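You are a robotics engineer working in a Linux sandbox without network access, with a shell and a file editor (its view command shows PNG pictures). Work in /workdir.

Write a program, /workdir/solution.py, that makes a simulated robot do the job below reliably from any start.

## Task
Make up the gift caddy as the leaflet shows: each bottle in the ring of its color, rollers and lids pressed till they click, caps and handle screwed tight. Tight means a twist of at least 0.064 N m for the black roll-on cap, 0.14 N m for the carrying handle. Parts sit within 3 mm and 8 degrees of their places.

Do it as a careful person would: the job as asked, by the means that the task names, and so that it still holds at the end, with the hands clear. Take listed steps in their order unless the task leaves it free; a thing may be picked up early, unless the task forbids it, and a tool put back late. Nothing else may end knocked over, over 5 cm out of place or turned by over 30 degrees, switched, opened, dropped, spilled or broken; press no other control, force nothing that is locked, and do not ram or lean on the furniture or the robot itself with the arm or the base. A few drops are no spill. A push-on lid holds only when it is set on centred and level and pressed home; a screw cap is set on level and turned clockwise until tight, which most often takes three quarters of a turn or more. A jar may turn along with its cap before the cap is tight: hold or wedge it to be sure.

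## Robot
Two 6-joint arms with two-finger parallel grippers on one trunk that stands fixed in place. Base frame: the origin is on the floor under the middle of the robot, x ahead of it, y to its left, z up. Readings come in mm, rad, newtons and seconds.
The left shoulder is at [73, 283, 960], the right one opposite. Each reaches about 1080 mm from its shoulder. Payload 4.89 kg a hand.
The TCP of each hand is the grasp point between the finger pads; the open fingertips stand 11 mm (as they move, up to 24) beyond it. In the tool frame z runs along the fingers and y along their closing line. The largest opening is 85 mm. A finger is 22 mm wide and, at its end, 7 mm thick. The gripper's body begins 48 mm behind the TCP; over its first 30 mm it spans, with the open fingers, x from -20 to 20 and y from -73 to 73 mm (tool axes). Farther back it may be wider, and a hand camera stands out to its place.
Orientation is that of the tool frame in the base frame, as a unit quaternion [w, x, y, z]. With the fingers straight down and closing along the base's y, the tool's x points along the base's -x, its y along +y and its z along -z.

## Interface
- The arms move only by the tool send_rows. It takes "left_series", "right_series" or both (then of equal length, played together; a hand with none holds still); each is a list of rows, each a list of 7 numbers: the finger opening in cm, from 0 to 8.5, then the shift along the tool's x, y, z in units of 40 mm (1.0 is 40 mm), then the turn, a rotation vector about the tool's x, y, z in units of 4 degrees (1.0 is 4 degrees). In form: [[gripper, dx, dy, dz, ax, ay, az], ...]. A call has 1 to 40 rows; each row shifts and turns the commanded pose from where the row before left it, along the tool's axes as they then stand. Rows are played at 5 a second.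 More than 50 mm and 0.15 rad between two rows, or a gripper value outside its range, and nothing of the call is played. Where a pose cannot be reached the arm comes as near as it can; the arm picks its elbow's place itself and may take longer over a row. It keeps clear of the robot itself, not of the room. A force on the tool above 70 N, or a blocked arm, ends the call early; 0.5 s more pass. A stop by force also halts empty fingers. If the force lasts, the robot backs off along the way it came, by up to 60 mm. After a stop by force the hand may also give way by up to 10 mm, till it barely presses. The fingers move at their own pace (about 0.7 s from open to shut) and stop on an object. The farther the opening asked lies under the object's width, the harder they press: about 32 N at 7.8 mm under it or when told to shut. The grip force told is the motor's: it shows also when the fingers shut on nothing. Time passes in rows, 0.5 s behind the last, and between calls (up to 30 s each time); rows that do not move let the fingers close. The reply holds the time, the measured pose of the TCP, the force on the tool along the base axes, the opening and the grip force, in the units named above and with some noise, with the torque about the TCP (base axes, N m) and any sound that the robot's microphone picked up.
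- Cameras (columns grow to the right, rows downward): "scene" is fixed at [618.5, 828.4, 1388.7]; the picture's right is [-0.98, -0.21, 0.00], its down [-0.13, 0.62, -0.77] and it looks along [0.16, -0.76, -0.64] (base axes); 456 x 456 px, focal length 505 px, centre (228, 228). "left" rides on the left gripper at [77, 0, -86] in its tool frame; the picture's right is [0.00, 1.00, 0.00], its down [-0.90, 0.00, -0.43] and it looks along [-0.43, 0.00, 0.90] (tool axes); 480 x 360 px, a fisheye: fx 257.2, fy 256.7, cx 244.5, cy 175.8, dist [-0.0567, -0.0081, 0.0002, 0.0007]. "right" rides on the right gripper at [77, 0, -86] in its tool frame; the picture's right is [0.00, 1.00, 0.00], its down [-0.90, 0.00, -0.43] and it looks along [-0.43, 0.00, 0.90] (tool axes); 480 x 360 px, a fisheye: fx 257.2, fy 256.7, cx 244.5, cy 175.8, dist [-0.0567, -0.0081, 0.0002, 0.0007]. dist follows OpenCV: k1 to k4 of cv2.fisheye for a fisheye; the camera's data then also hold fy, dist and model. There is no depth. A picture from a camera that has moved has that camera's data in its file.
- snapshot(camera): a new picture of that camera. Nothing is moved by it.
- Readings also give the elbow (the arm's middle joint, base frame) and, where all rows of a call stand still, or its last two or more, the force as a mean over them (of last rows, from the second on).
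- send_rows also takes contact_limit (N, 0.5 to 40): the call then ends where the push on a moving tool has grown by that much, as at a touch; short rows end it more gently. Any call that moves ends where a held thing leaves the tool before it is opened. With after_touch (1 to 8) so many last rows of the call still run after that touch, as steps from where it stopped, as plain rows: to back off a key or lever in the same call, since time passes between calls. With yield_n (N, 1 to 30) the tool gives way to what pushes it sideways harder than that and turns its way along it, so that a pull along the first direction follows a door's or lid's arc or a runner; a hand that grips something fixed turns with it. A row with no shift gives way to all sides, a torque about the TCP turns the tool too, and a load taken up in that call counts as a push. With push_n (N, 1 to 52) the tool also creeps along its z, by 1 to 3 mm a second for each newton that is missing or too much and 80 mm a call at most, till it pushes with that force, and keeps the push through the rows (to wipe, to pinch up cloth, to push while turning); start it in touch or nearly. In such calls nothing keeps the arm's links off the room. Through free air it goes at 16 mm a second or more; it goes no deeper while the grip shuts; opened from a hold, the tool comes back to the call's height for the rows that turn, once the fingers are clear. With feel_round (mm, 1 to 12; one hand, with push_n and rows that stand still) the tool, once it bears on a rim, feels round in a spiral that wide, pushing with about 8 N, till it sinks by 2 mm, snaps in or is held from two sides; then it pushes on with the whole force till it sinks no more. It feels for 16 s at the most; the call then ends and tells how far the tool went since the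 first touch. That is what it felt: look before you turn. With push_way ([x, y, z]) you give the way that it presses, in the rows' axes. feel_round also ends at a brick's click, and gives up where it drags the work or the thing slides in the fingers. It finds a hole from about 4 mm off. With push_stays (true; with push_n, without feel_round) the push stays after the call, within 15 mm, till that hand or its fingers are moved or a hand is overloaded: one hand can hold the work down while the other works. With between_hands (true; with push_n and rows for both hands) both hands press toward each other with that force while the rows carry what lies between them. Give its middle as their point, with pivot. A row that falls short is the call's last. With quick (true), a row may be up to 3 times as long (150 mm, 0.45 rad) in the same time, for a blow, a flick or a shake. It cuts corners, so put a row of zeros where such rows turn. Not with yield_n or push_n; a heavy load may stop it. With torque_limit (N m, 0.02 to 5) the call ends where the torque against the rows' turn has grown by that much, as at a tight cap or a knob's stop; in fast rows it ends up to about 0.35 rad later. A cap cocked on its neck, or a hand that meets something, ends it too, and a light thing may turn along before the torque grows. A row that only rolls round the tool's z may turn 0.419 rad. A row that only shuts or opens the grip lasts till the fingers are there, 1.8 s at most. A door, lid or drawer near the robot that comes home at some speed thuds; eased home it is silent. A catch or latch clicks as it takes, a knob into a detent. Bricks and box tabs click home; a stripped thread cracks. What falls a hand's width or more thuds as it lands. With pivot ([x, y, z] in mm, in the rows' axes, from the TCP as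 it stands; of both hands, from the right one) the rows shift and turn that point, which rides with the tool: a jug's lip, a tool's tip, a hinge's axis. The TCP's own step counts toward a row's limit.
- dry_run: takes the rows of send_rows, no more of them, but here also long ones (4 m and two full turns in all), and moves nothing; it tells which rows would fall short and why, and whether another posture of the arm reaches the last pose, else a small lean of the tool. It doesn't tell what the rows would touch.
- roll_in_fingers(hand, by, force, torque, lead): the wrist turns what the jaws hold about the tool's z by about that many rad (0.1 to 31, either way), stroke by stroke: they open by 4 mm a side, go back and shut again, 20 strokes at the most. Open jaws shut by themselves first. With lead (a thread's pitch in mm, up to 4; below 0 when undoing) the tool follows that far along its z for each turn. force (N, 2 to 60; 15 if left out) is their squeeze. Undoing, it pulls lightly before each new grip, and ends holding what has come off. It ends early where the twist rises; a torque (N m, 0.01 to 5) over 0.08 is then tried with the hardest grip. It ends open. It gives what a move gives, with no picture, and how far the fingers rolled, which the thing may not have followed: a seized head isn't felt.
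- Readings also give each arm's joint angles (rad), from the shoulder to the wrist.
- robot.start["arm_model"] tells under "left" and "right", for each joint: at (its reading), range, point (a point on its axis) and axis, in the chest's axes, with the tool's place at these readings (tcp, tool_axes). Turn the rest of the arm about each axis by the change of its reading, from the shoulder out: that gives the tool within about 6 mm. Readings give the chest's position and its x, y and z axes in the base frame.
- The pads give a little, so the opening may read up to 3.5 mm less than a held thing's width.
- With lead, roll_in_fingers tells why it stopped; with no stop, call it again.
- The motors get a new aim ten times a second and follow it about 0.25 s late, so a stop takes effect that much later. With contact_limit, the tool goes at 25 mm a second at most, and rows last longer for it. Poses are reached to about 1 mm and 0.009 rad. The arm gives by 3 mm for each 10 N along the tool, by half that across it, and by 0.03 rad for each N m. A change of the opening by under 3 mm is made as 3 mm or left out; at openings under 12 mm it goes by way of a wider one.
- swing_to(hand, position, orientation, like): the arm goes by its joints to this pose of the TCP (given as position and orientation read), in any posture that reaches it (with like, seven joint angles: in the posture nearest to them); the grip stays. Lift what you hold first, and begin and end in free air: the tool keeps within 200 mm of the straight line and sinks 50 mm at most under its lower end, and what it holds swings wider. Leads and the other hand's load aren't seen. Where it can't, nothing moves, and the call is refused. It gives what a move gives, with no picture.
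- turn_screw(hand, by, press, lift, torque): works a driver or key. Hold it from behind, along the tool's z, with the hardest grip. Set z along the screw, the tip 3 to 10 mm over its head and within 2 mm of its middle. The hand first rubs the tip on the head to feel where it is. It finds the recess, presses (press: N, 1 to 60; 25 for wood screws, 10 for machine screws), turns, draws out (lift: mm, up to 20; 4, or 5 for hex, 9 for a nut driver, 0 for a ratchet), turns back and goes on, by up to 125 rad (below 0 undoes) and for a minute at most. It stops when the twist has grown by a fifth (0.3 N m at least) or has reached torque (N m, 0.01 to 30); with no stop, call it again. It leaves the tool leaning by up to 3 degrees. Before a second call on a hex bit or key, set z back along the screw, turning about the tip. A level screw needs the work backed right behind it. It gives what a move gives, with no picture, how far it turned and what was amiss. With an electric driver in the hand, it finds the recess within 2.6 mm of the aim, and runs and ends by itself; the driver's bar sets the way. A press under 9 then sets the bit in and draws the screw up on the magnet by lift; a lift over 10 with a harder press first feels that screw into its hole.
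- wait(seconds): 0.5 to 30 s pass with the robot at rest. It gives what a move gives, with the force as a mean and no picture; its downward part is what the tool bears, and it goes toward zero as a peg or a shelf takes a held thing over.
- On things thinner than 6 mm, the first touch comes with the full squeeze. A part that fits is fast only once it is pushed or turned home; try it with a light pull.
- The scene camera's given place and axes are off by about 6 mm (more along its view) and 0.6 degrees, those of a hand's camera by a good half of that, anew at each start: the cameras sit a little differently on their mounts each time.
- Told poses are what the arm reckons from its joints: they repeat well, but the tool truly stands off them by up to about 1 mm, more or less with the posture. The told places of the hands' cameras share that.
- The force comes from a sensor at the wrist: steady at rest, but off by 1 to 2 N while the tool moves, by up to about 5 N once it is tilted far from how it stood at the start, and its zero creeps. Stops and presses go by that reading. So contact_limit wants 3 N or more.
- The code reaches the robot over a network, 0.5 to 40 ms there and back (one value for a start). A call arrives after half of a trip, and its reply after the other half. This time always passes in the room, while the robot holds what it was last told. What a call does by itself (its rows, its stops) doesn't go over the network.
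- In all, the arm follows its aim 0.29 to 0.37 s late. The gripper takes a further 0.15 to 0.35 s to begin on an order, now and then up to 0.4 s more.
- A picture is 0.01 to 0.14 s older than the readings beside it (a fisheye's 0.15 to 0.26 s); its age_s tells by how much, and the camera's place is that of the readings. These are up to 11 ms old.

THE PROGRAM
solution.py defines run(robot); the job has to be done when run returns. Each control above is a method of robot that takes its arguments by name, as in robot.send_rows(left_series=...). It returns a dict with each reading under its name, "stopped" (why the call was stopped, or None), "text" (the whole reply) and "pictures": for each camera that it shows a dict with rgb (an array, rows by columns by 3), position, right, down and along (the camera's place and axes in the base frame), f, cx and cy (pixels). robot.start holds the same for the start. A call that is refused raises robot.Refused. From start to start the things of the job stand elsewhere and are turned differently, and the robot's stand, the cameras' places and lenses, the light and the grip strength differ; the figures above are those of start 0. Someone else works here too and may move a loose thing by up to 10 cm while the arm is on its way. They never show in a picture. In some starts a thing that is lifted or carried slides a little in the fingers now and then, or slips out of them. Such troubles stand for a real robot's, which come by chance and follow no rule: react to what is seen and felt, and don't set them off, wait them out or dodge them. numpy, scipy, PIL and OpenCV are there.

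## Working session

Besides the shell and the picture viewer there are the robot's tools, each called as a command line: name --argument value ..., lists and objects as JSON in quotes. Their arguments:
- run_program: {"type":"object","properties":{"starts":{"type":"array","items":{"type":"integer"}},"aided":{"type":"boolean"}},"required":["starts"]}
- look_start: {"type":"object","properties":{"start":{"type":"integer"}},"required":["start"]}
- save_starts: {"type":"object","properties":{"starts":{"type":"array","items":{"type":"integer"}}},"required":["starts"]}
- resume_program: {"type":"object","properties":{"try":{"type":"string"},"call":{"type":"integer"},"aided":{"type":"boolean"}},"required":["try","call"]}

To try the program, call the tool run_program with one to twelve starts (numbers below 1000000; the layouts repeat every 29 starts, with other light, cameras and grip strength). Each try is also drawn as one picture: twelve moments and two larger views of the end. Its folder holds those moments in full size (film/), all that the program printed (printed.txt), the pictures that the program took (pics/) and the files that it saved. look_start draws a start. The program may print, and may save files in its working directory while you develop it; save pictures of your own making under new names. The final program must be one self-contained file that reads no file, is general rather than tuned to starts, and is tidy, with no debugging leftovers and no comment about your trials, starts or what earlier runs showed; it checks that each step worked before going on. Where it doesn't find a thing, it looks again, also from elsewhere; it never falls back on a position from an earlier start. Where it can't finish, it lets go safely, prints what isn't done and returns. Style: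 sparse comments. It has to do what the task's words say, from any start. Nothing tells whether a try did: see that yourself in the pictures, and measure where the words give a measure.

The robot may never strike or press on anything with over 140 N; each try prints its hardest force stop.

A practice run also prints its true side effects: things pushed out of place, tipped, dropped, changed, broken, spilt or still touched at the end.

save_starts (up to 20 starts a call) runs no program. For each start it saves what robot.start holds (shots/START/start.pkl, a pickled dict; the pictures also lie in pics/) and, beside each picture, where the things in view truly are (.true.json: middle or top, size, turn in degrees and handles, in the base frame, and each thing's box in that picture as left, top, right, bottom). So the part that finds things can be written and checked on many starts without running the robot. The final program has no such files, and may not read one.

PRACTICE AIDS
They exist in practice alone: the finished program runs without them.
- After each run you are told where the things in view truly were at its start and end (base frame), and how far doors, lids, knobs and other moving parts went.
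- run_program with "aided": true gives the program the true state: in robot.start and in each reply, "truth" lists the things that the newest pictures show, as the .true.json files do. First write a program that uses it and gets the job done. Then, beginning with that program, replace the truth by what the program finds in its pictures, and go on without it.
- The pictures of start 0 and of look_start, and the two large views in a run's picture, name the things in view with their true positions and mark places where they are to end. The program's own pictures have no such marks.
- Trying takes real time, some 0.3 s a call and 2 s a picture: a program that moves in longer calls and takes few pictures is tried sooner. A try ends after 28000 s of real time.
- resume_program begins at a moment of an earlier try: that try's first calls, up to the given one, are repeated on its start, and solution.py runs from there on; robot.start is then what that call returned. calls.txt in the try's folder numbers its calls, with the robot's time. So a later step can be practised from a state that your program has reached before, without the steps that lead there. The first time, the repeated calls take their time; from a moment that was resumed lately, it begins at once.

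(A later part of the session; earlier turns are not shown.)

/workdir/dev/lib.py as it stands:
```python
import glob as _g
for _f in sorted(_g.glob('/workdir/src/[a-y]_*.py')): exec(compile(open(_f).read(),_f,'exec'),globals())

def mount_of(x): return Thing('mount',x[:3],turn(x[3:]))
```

View /workdir/v/b.png

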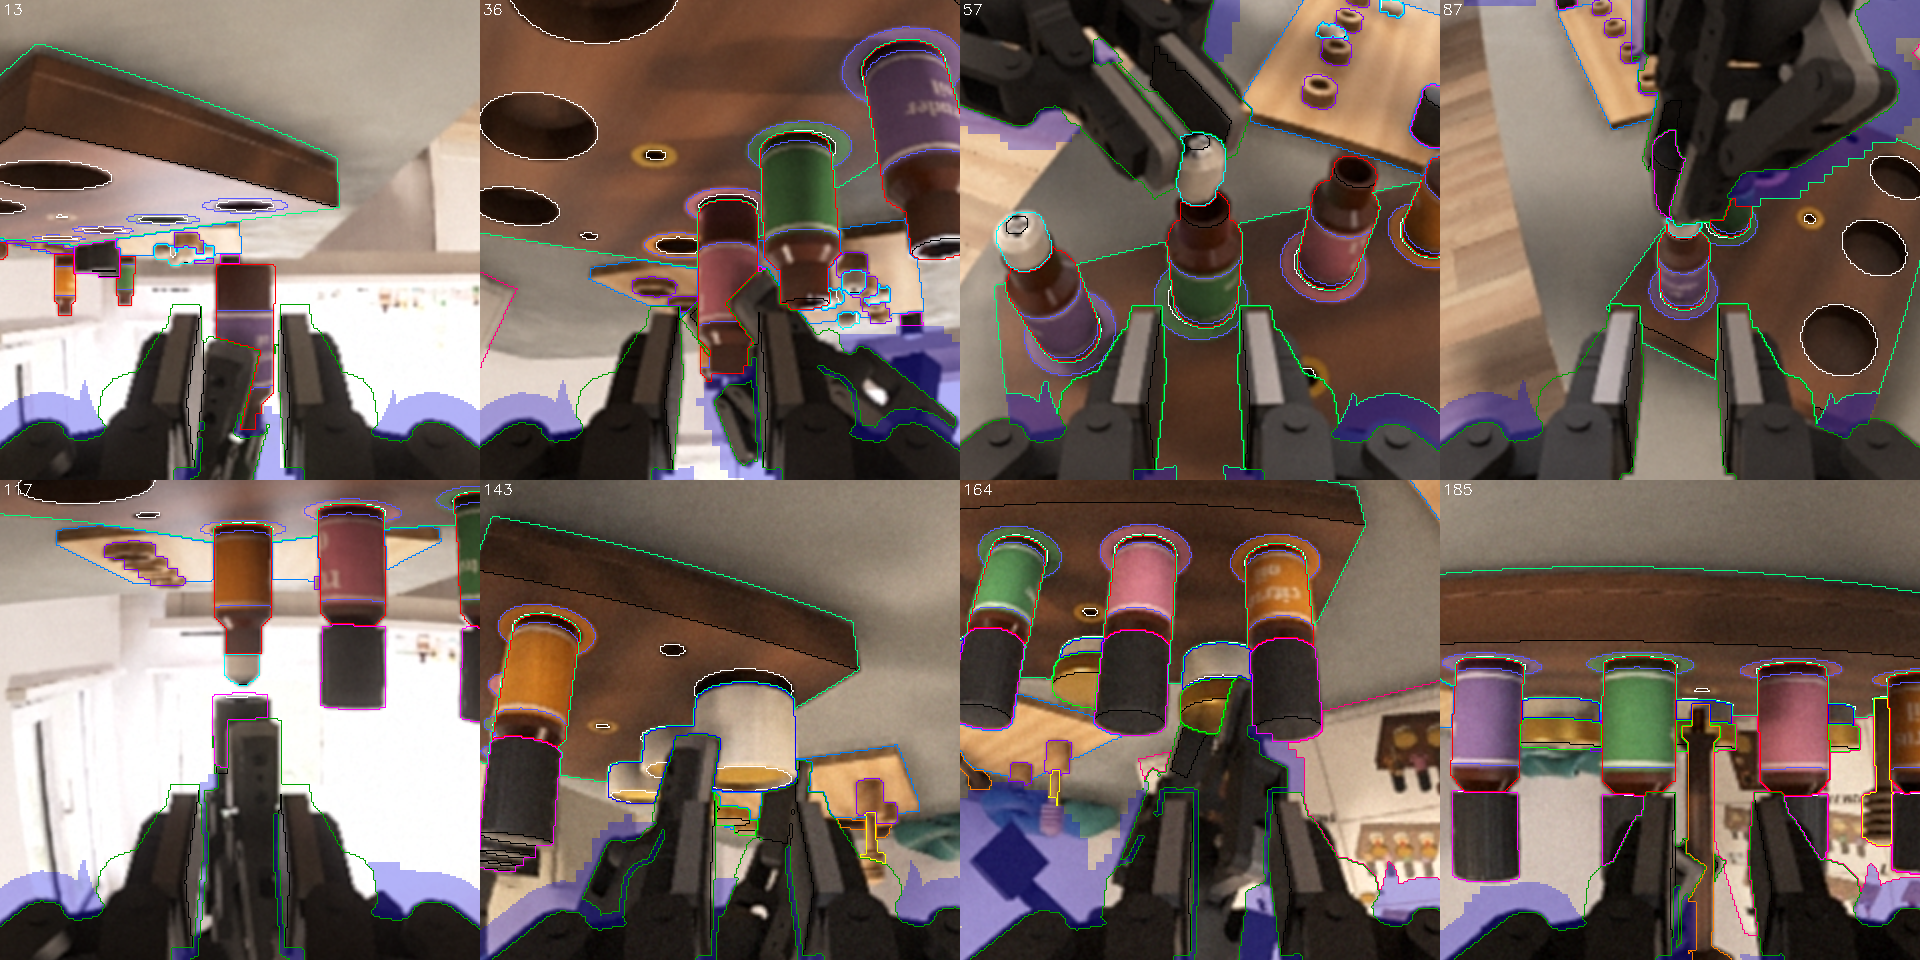

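View /workdir/v/a.png

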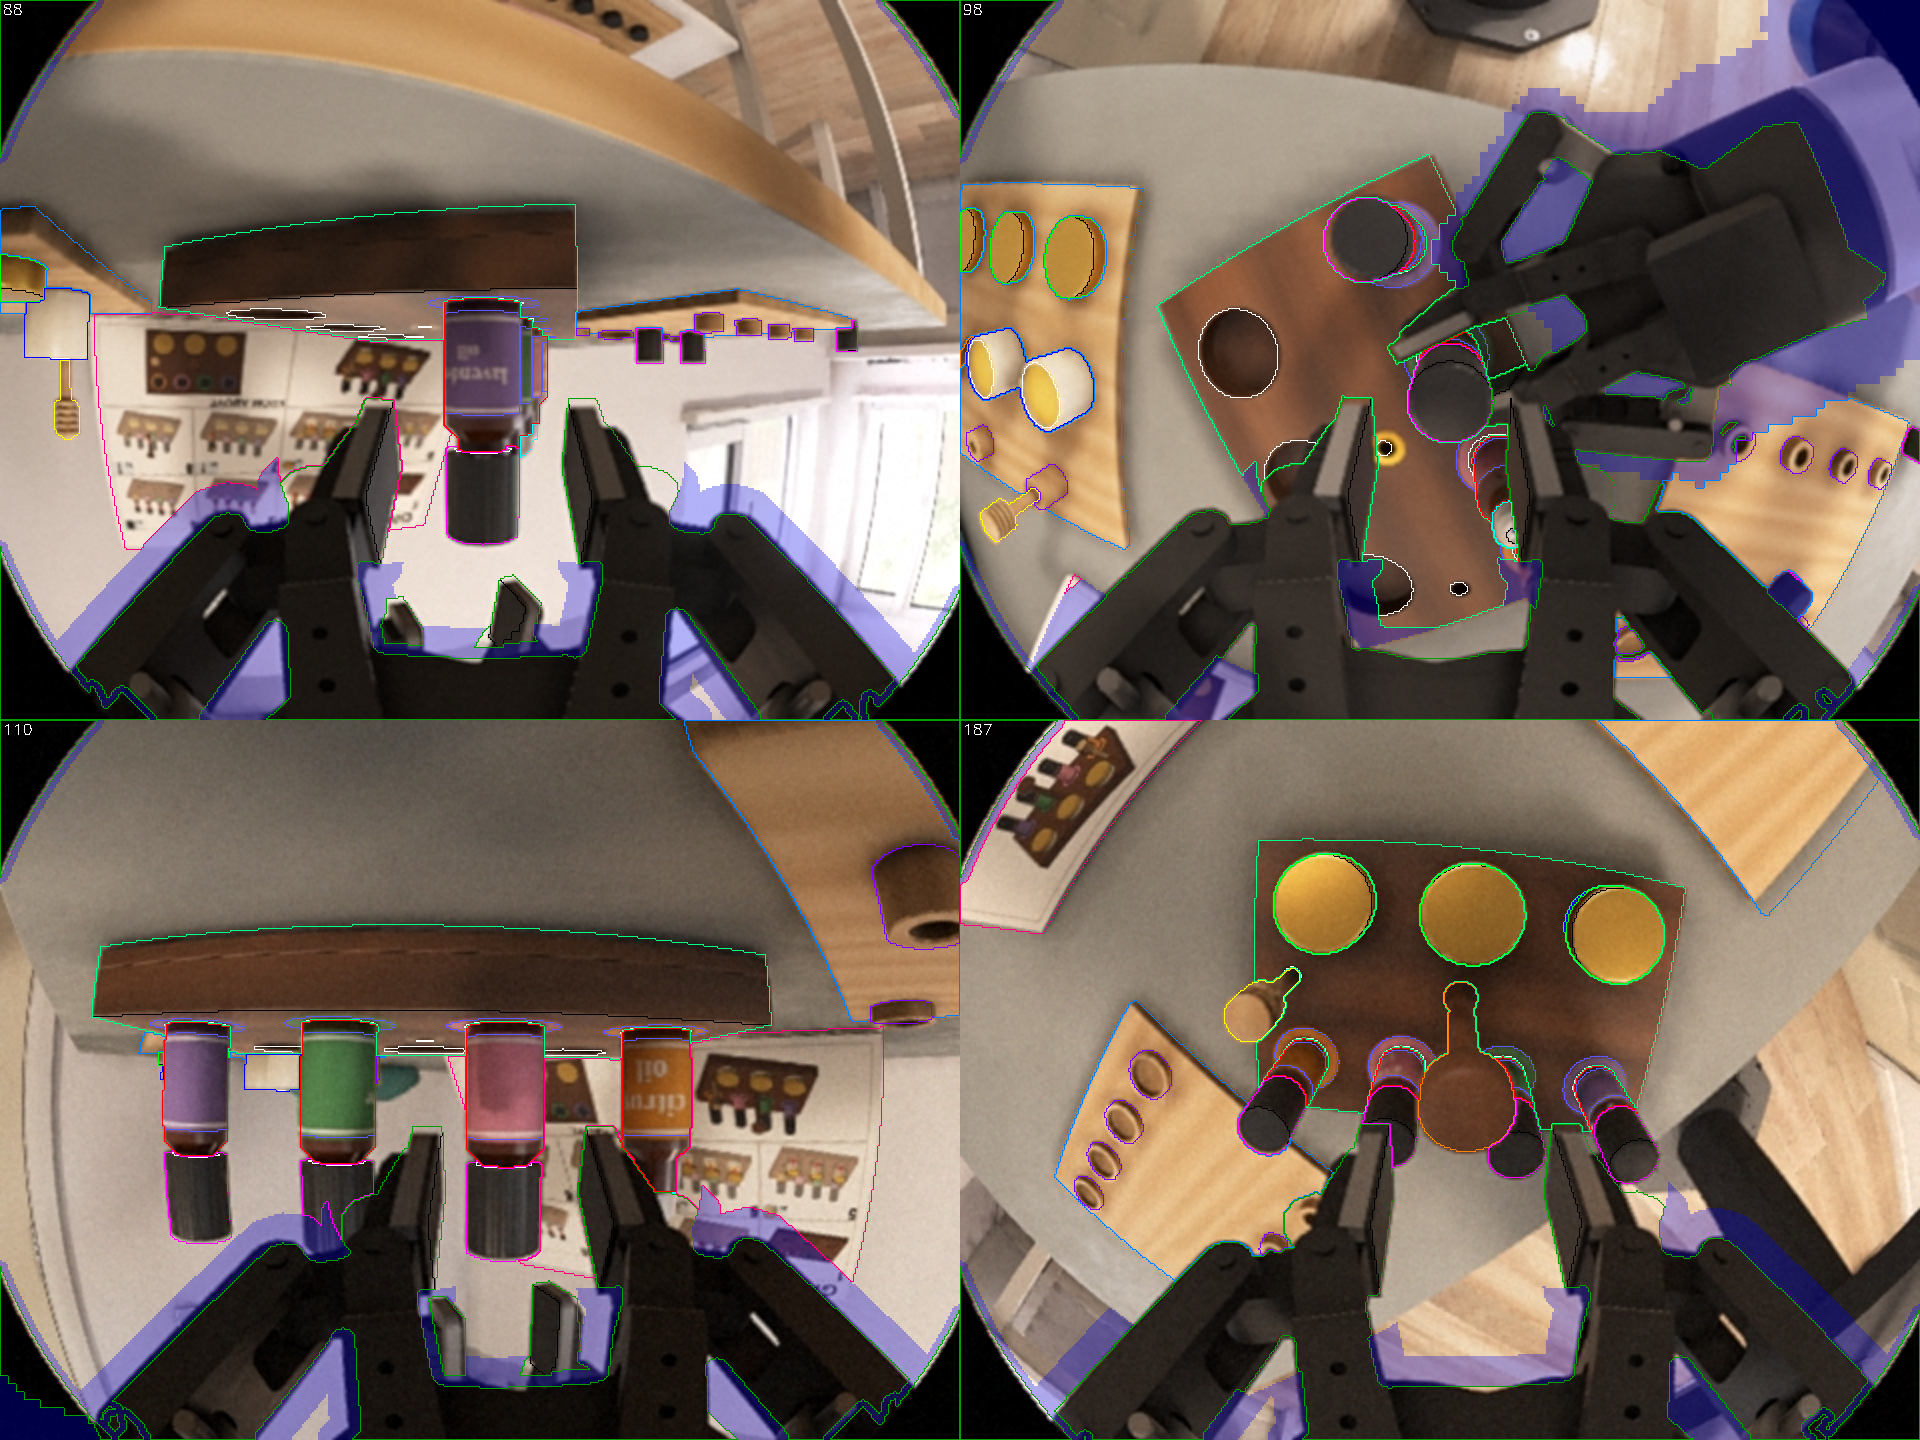

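```bash
cd /workdir/dev && cat label.py train.py
```

```text
from data import *
from lib import *
from scipy.spatial import ConvexHull
CH={n:i for i,n in enumerate(CHANNELS)}; NC=len(CHANNELS); IGN=1<<30
def bits(*n): return sum(1<<CH[k] for k in n)
_rays={}
def cam_rays(v):
    k=(tuple(v.focal),tuple(v.centre))
    if k not in _rays:
        uv=np.stack(np.meshgrid(np.arange(480),np.arange(360)),-1); _rays[k]=(v.rays(uv)@v.axes).astype(np.float32)
    return _rays[k]@v.axes.T.astype(np.float32)
_pl={}
def planes(P,cache=True):
    k=P.tobytes()
    if k not in _pl or not cache:
        if np.ptp(P[:,2])<1e-6: P=np.vstack([P,P-[0,0,.01]])
        e=np.unique(np.round(ConvexHull(P).equations,6),axis=0).astype(np.float32)
        if not cache: return e
        _pl[k]=e
    return _pl[k]
class Canvas:
    def __init__(s,v): s.v=v; s.D=cam_rays(v); s.z=np.full((360,480),1e5,np.float32); s.c=np.zeros((360,480),np.int32)
    def cast(s,P,p,R,cache=True):
        W=P@R.T+p; v=s.v
        if np.ptp(W,axis=0).max()>60 and len(W)<40: W=(W[:,None,None]+(W[None,:,None]-W[:,None,None])*np.linspace(0,1,9)[:,None]).reshape(-1,3)
        if (unit(W-v.eye)@v.axes[:,2]).max()<.3 and norm(W-v.eye).min()>np.ptp(W,axis=0).max(): return None
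        uv=v.pixels(W); lo=np.clip(np.floor(uv.min(0))-6,0,[480,360]).astype(int); hi=np.clip(np.ceil(uv.max(0))+7,0,[480,360]).astype(int)
        if (hi<=lo).any(): return None
        roi=np.s_[lo[1]:hi[1],lo[0]:hi[0]]; E=planes(P,cache); n=(E[:,:3]@R.T).astype(np.float32); d=(E[:,3]+n@(v.eye-p)).astype(np.float32)
        a=s.D[roi]@n.T; a[abs(a)<1e-9]=1e-9; t=-d/a
        t0=np.where(a<0,t,-1e9).max(-1); t1=np.where(a>0,t,1e9).min(-1)
        return roi,np.where((t0<=t1)&(t0>0),t0,np.inf)
    def draw(s,P,p,R,code,bias=0,cache=True):
        r=s.cast(P,p,R,cache)
        if r is None: return
        roi,t=r; t=t-bias; m=t<s.z[roi]; s.z[roi][m]=t[m]; s.c[roi][m]=code
    def thing(s,t):
        S=SHAPES[t.kind]; base=bits(S[0].channel)
        for k,pt in enumerate(S):
            for i,P in enumerate(pt.pieces):
                ch=pt.channel
                if ch=='colour': ch=t.colour if t.kind=='bottle' else COLOURS[i]
                code=base|bits(ch)
                if t.kind=='caddy' and k>1: code|=bits('face')
                if t.kind=='caddy' and k==3 and i<4: code|=bits(COLOURS[i])
                if pt.facing and np.ptp(P[:,2])<1e-6 and pt.facing*dot(s.v.eye-t.at(P.mean(0)),t.axis)<=0: continue
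                s.draw(P,t.p,t.R,code,.05*k)
def prism(circles,x):
    a=np.arange(10)*np.pi/5; return np.array([(sx*x,y+r*np.cos(b),z+r*np.sin(b)) for y,z,r in circles for b in (a if r else [0]) for sx in(-1,1)])
def gripper(w):
    h,t=w/2,fingertip(w); sw=0.58-np.arcsin((h-5.7)/57.5); kn=(30.6+32.5*np.cos(sw),-83.3+32.5*np.sin(sw))
    f=[prism([(h,t,0),(h+7.5,t,0),(h,t-37.5,0),(h+7.5,t-37.5,0)],11),prism([(h+7,t-7,3),(h+8,t-44,6.5),(h+9,t-28,5)],7),
       prism([(h+7.5,t-44.5,6),(h+25.5,t-51,6)],7),prism([(h+25.5,t-51,6.5),(*kn,6.5)],13),prism([(h+7.5,t-44.5,6.5),(13.2,-77.3,6.5)],19),prism([(*kn,6),(30.6,-83.3,7)],8)]
    return f+[P*[1,-1,1] for P in f]+[prism([(-12,-54,0),(12,-54,0),(-22,-62,0),(22,-62,0),(-38,-90,0),(38,-90,0)],20),prism([(-20,-80,0),(20,-80,0),(-30,-140,0),(30,-140,0)],30)]
def pose_of(st,h): return np.array(st[h+'_position']),Rotation.from_quat(st[h+'_orientation'],scalar_first=True).as_matrix()
ARMS={h:Arm(pickle.load(open('/workdir/shots/0/start.pkl','rb')),h) for h in HANDS}
def render(e,v,things,table,width=None,own=None,far=None):
    """Bit codes for each pixel; IGN marks unknown pixels."""
    C=Canvas(v); rgb=e['rgb']; h=e['hand']; st=e['state']
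    D=C.D; t=(TABLE-v.eye[2])/np.minimum(D[...,2],-1e-6); X=v.eye+D*t[...,None].astype(np.float32)
    on=(X[...,0]>table[0])&(X[...,0]<table[0]+TSIZE[0])&(X[...,1]>table[1])&(X[...,1]<table[1]+TSIZE[1])
    f=cv2.blur(rgb,(3,3)).astype(np.float32)+4
    teal=(f[...,1]>1.17*f[...,0])&(X[...,0]>table[0]+230)&(X[...,1]<table[1]+260)
    teal=cv2.morphologyEx(teal.astype(np.uint8),cv2.MORPH_CLOSE,np.ones((7,7)))>0
    C.z[on]=t[on]; C.c[on&~teal]=bits('table')
    for th in things: C.thing(th)
    scene=C.c.copy(); p,R=own or pose_of(st,h); w=width or min(max(st[h+'_gripper_width'],0),85.3)
    G=Canvas.__new__(Canvas); G.v,G.D,G.z,G.c=v,D,np.full_like(C.z,1e5),np.zeros_like(C.c)
    for P in gripper(w): G.draw(P,p,R,bits('robot'),cache=False)
    for pad in pads(p,R,w):
        if dot(v.eye-pad.p,pad.axis)>0: G.draw(SHAPES['pad'][0].pieces[0],pad.p,pad.R,bits('robot','face'),.1)
    g=(G.c>0); front=G.z<C.z; u=g.astype(np.uint8); K=lambda n:cv2.getStructuringElement(cv2.MORPH_ELLIPSE,(n,n))
    near=C.z<norm(p-v.eye)+25
    band=(cv2.dilate(u,K(21))>0)&~(cv2.erode(u,K(11))>0)&~near
    tipzone=norm(unit(D)-unit(p+R@[0,w/2+3,fingertip(w)-12]-v.eye))<.2; tipzone|=norm(unit(D)-unit(p+R@[0,-w/2-3,fingertip(w)-12]-v.eye))<.2
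    lum=f.mean(2); darkness=np.median(lum[g]) if g.any() else 40
    bg=np.percentile(lum[(scene==bits('table'))&~g],50) if ((scene==bits('table'))&~g).sum()>500 else 150
    dark=lum<darkness+.28*(bg-darkness)
    out=np.where(g&front,G.c,scene)
    clear=((scene&bits('table','board'))>0)|(scene==0)&on
    gd=cv2.dilate(u,K(21))>0
    padcore=(G.z<1e4)&tipzone
    out[band&clear&dark&~g&~tipzone]=bits('robot'); m=band&clear&~dark&g&~padcore; out[m]=scene[m]
    out[band&~clear&~(padcore|tipzone&~g)]|=IGN
    uv=np.stack(np.meshgrid(np.arange(480),np.arange(360)),-1); black=(norm(uv-v.centre)>250)&(cv2.blur(rgb,(3,3)).max(2)<22)|(norm(uv-v.centre)>263)
    out[black]=bits('robot'); out[(cv2.dilate(black.astype(np.uint8),K(7))>0)&~black]|=IGN
    o=OTHER[h]; po,Ro=far or pose_of(st,o); wo=float(np.clip(st[o+'_gripper_width'],0,85)); A=ARMS[o]; hb=hand_balls(int(wo))
    B=np.vstack([carry(hb[hb[:,2]<fingertip(wo)-48],po,Ro),A.balls(np.delete(st[o+'_joint angles'],2)),ARMS[h].balls(np.delete(st[h+'_joint angles'],2))])
    Ds=D[::4,::4]; c=B[:,:3]-v.eye; al=Ds@c.T.astype(np.float32); hit=((dot(c,c)-al*al<(B[:,3]+np.where(B[:,3]>12,9,2))**2)&(al>0)&(al<C.z[::4,::4,None]+B[:,3]+4)).any(-1)
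    G.z[:]=1e5; G.c[:]=0
    for P in gripper(wo): G.draw(P,po,Ro,bits('robot'),cache=False)
    for pad in pads(po,Ro,wo):
        if dot(v.eye-pad.p,pad.axis)>0: G.draw(SHAPES['pad'][0].pieces[0],pad.p,pad.R,bits('robot','face'),.1)
    go=(G.c>0)&(G.z<C.z)&~(g&front)&~black; out[go]=G.c[go]
    if hit.any():
        hit=(cv2.resize(cv2.dilate(hit.astype(np.uint8),K(3)),(480,360),interpolation=cv2.INTER_NEAREST)>0)&~(g&front)&~(near&~go)
        sure=(cv2.erode(go.astype(np.uint8),K(5))>0)&hit|hit&dark&clear&(lum<darkness*1.4)&~black&(scene>0)
        out[hit]|=IGN; out[sure]=bits('robot')
    return out
TSIZE=(758,1210)
PAL=dict(bottle=(255,0,0),roller=(0,255,255),cap=(255,0,255),pot=(0,0,255),lid=(0,255,0),dipper=(255,255,0),handle=(255,128,0),robot=(0,160,0),caddy=(0,255,128),stand=(128,0,255),board=(0,128,255),leaflet=(255,0,128),table=(255,255,255),face=(0,0,0),hollow=(255,255,255))
def overlay(rgb,code,k=2,skip=()):
    im=cv2.resize(rgb,None,fx=k,fy=k,interpolation=cv2.INTER_CUBIC); c=cv2.resize(code,None,fx=k,fy=k,interpolation=cv2.INTER_NEAREST)
    m=(c&IGN)>0; im[m]=im[m]*.7+np.array([0,0,70])
    for n in CHANNELS[::-1]:
        if n in skip: continue
        cs,_=cv2.findContours(((c>>CH[n])&1).astype(np.uint8),cv2.RETR_LIST,cv2.CHAIN_APPROX_NONE); cv2.drawContours(im,cs,-1,PAL.get(n,(90,90,255)),1)
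    return im
def pack(name,items):
    """items: (rgb, code, channels to ignore, weight). Bit 29 in a code: table unknown there."""
    A=np.zeros((len(items),360,480,4),np.uint8); meta=[]
    for i,(rgb,code,off,wt) in enumerate(items):
        code=np.where(code&IGN,IGN,code); u,inv=np.unique(code,return_inverse=True); A[i,...,:3]=rgb; A[i,...,3]=inv.reshape(code.shape)
        u=np.r_[u,np.full(256-len(u),IGN)]; y=((u[:,None]>>np.arange(NC))&1).astype(np.uint8); w=np.ones_like(y)*((u&IGN)==0)[:,None]
        w[:,[CH[k] for k in off]]=0; w[(u>>29)&1>0,CH['table']]=0; sp=[]
        for k,rep in zip(PARTS+('caddy','hollow'),(1,2,1,1,1,2,3,1,.3)):
            if k in off: continue
            n,_,stt,cen=cv2.connectedComponentsWithStats(((code>>CH[k])&1).astype(np.uint8))
            for j in range(1,n):
                if stt[j,4]>60: sp+=[cen[j]]*int(np.random.rand()+rep*min(3,np.sqrt(stt[j,4]/300)))
        meta.append(dict(y=y,wt=w.astype(np.uint8),spots=np.array(sp),w=wt*(.3+min(len(sp),12)/12)))
    os.makedirs(os.path.dirname(name),exist_ok=True); np.save(name+'.npy',A); pickle.dump(meta,open(name+'.pkl','wb'))
def paint(rgb,maps,k=1):
    im=rgb.astype(np.float32)*.75
    for n in PARTS+('caddy','hollow'):
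        m=cv2.resize(maps[n],(480,360),interpolation=cv2.INTER_LINEAR)>127
        cs,_=cv2.findContours(m.astype(np.uint8),cv2.RETR_LIST,cv2.CHAIN_APPROX_NONE)
        if n in PARTS: im[m]+=np.array(PAL[n])*.25
        cv2.drawContours(im,cs,-1,PAL[n],1)
    return np.clip(im,0,255).astype(np.uint8)
import os; os.environ['OPENBLAS_NUM_THREADS']='1'
import sys,time,pickle,glob,numpy as np,cv2
cv2.setNumThreads(1)
from concurrent.futures import ThreadPoolExecutor
f32=np.float32; NC=19; W=(24,32,40,40,32); CROP=160; IGN=1<<30
def init(rng):
    def L(k,i,o,g=1.): return [(rng.standard_normal((k*k*i,o))*g*np.sqrt(2/(k*k*i))).astype(f32),np.zeros(o,f32)]
    P=[];c=3
    for n,w in enumerate(W): P+=[L(3 if n==0 else 1,4*c,w,.8),L(3,w,w,.4)]; c=w
    for w in W[-2::-1]: P+=[L(1,c,w,.4),L(3,w,w,.4)]; c=w
    P.append(L(1,c,NC,.2)); P[-1][1][:]=-3; return P
def cols(x):
    n,h,w,c=x.shape; p=np.zeros((n*(h+2)*(w+2)+2*(w+2)+2,c),f32); p[:n*(h+2)*(w+2)].reshape(n,h+2,w+2,c)[:,1:-1,1:-1]=x
    return np.ascontiguousarray(np.lib.stride_tricks.as_strided(p,(len(p)-2,3*c),p.strides))
def conv3(x,Wt):
    n,h,w,c=x.shape; X=cols(x); m=n*(h+2)*(w+2); Wt=Wt.reshape(3,3*c,-1); y=X[:m]@Wt[0]; y+=X[w+2:m+w+2]@Wt[1]; y+=X[2*(w+2):]@Wt[2]
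    return y.reshape(n,h+2,w+2,-1)[:,:h,:w],X
class Tape:
    def __init__(s,P): s.P=P; s.i=0; s.st=[]; s.G=[None]*len(P)
    def layer(s,x):
        Wt,b=s.P[s.i]; s.i+=1
        if len(Wt)==x.shape[-1]: s.st.append(x); return (x.reshape(-1,len(Wt))@Wt+b).reshape(*x.shape[:3],-1)
        y,X=conv3(x,Wt); s.st.append(X); return y+b
    def back(s,g,need=True):
        s.i-=1; Wt,b=s.P[s.i]; X=s.st.pop(); n,h,w,o=g.shape; g2=g.reshape(-1,o); gb=np.ones(len(g2),f32)@g2
        if X.ndim==4: s.G[s.i]=[X.reshape(-1,len(Wt)).T@g2,gb]; return (g2@Wt.T).reshape(n,h,w,-1)
        gp=np.zeros((n,h+2,w+2,o),f32); gp[:,:h,:w]=g; gp=gp.reshape(-1,o); m=len(gp)
        s.G[s.i]=[np.vstack([X[k*(w+2):k*(w+2)+m].T@gp for k in range(3)]),gb]
        if need: return conv3(g,np.ascontiguousarray(Wt.reshape(3,3,-1,o)[::-1,::-1].transpose(0,1,3,2)))[0]
    def refine(s,x):
        x=np.maximum(x,0); y=np.maximum(s.layer(x),0); s.st.append((x>0,y>0)); return x+y
    def rback(s,g):
        a,b=s.st.pop(); return (g+s.back(g*b))*a
def s2d(x): n,h,w,c=x.shape; return x.reshape(n,h//2,2,w//2,2,c).transpose(0,1,3,2,4,5).reshape(n,h//2,w//2,4*c)
def d2s(x): n,h,w,c=x.shape; return x.reshape(n,h,w,2,2,c//4).transpose(0,1,3,2,4,5).reshape(n,2*h,2*w,c//4)
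CW=np.array([3,8,4,2,2,4,4,.4,1,2,.5,.5,.4,2,4,2,2,2,2],f32)
def grads(P,x,y,w):
    T=Tape(P); lv=[]
    for _ in W: x=T.refine(T.layer(s2d(x))); lv.append(x)
    for sk in lv[-2::-1]:
        u=T.layer(x); n,h,ww,c=u.shape; x=T.refine((sk.reshape(n,h,2,ww,2,c)+u[:,:,None,:,None]).reshape(sk.shape))
    z=T.layer(x); p=1/(1+np.exp(-np.clip(z,-20,20))); e=p-y; g=e*w; loss=(g*e).reshape(-1,NC).sum(0); g*=CW/(g.size/NC)
    g=T.back(g); sk=[]
    for _ in W[1:]:
        g=T.rback(g); sk.append(g); g=T.back(g[:,::2,::2]+g[:,1::2,::2]+g[:,::2,1::2]+g[:,1::2,1::2])
    for k in range(len(W)-1,-1,-1):
        g=T.back(T.rback(g),k>0)
        if k: g=d2s(g)+sk[k-1]
    return T.G,loss,(y*w).reshape(-1,NC).sum(0)
class Data:
    def __init__(s,dirs):
        s.items=[]; s.w=[]
        for d in dirs:
            d,_,wt=d.partition(':')
            for f in sorted(glob.glob(d+'/*.pkl')):
                meta=pickle.load(open(f,'rb')); s.items+=[(f[:-4]+'.npy',i,m) for i,m in enumerate(meta)]; s.w+=[float(wt or 1)*m.get('w',1) for m in meta]
        s.cum=np.cumsum(s.w)/sum(s.w); print(len(s.items),'pictures',flush=True)
    def sample(s,rng):
        f,i,m=s.items[np.searchsorted(s.cum,rng.random())]; a=np.array(np.load(f,mmap_mode='r')[i])
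        sp=m['spots']
        c=sp[rng.integers(len(sp))]+rng.uniform(-55,55,2) if len(sp) and rng.random()<.8 else rng.uniform([40,40],[440,320])
        k=np.exp(rng.uniform(-.2,.3)); an=rng.normal(0,.15) if rng.random()<.7 else rng.uniform(-3.2,3.2); fl=rng.choice([-1,1])
        A=np.array([[np.cos(an)*fl,-np.sin(an)],[np.sin(an)*fl,np.cos(an)]])/k; c=np.clip(c,[55,55],[425,305]); M=np.c_[A,c-A@[CROP/2,CROP/2]]
        x=cv2.warpAffine(np.ascontiguousarray(a[...,:3]),M,(CROP,CROP),flags=cv2.WARP_INVERSE_MAP|(cv2.INTER_CUBIC if rng.random()<.7 else cv2.INTER_LINEAR),borderValue=(0,0,0)).astype(f32)/255
        code=cv2.warpAffine(np.ascontiguousarray(a[...,3]),M,(CROP,CROP),flags=cv2.WARP_INVERSE_MAP|cv2.INTER_NEAREST,borderValue=255)
        if rng.random()<.3: x=cv2.GaussianBlur(x,(0,0),rng.uniform(.4,1.))
        g=x.mean(2,keepdims=True); x=np.clip(g+(x-g)*f32(rng.uniform(.8,1.2)),0,1)**f32(np.exp(rng.normal(0,.12)))
        x=x*(np.exp(rng.normal(0,.04,3)+rng.normal(0,.16))).astype(f32)+rng.standard_normal(x.shape,f32)*f32(rng.uniform(0,.015))
        Y=m['y'];Wt=m['wt']; q=[code[a::2,b::2] for a in(0,1) for b in(0,1)]
        y=Y[q[0]]+Y[q[1]]+Y[q[2]]+Y[q[3]]; w=np.minimum(Wt[q[0]],Wt[q[3]])
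        return np.clip(x,0,1)*f32(255/64)-2,y*f32(.25),w.astype(f32)
def ns(G):
    X=G/(np.linalg.norm(G)+1e-12); t=X.shape[0]>X.shape[1]; X=X.T if t else X
    for _ in range(5): A=X@X.T; X=3.4445*X+(-4.775*A+2.0315*A@A)@X
    return X.T if t else X
if __name__=='__main__':
    out,secs,lr,start=sys.argv[1],float(sys.argv[2]),float(sys.argv[3]),sys.argv[4]; D=Data(sys.argv[5:]); seed=int(time.time())
    P=init(np.random.default_rng(0)) if start=='-' else pickle.load(open(start,'rb')); rngs=[np.random.default_rng([seed,k]) for k in range(2)]
    M=[[np.zeros_like(a) for a in l] for l in P]; V=[[np.zeros_like(a) for a in l] for l in P]; pool=ThreadPoolExecutor(2); t0=time.time(); it=0; acc=np.zeros((2,NC)); nxt=0
    def work(k):
        tot=None
        for _ in range(3):
            r=grads(P,*map(np.stack,zip(*[D.sample(rngs[k]) for _ in range(2)])))
            tot=r if tot is None else ([[a+b for a,b in zip(u,v)] for u,v in zip(tot[0],r[0])],tot[1]+r[1],tot[2]+r[2])
        return tot
    while (f:=(time.time()-t0)/secs)<1:
        R=list(pool.map(work,(0,1))); it+=1; a=lr*min(it/40,1,(1-f)*1.5+.01)
        G=[[u+v for u,v in zip(x,y)] for x,y in zip(R[0][0],R[1][0])]; nrm=np.sqrt(sum((g**2).sum() for l in G for g in l)); avg=nrm if it==1 else .98*avg+.02*min(nrm,2*avg); sc=f32(min(1,1.5*avg/nrm))
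        for i,l in enumerate(P):
            for j in(0,1):
                g=G[i][j]*sc; M[i][j]+=.08*(g-M[i][j])
                if j==0 and i<len(P)-1: l[0]*=f32(1-a*.03); l[0]-=f32(a)*ns(.92*M[i][0]+.08*g).astype(f32)
                else: V[i][j]+=.01*(g*g-V[i][j]); l[j]-=f32(a*.3)*M[i][j]/(np.sqrt(V[i][j]/(1-.99**it))+1e-9)
        acc+=np.array([R[0][1]+R[1][1],R[0][2]+R[1][2]])
        if f>nxt: nxt+=.1; print(it,'%.2f'%f,' '.join('%.0f'%v for v in 1000*acc[0]/(acc[1]+1)),flush=True); acc[:]=0; pickle.dump(P,open(out,'wb'))
    print(it,' '.join('%.0f'%v for v in 1000*acc[0]/(acc[1]+1))); pickle.dump(P,open(out,'wb'))
```

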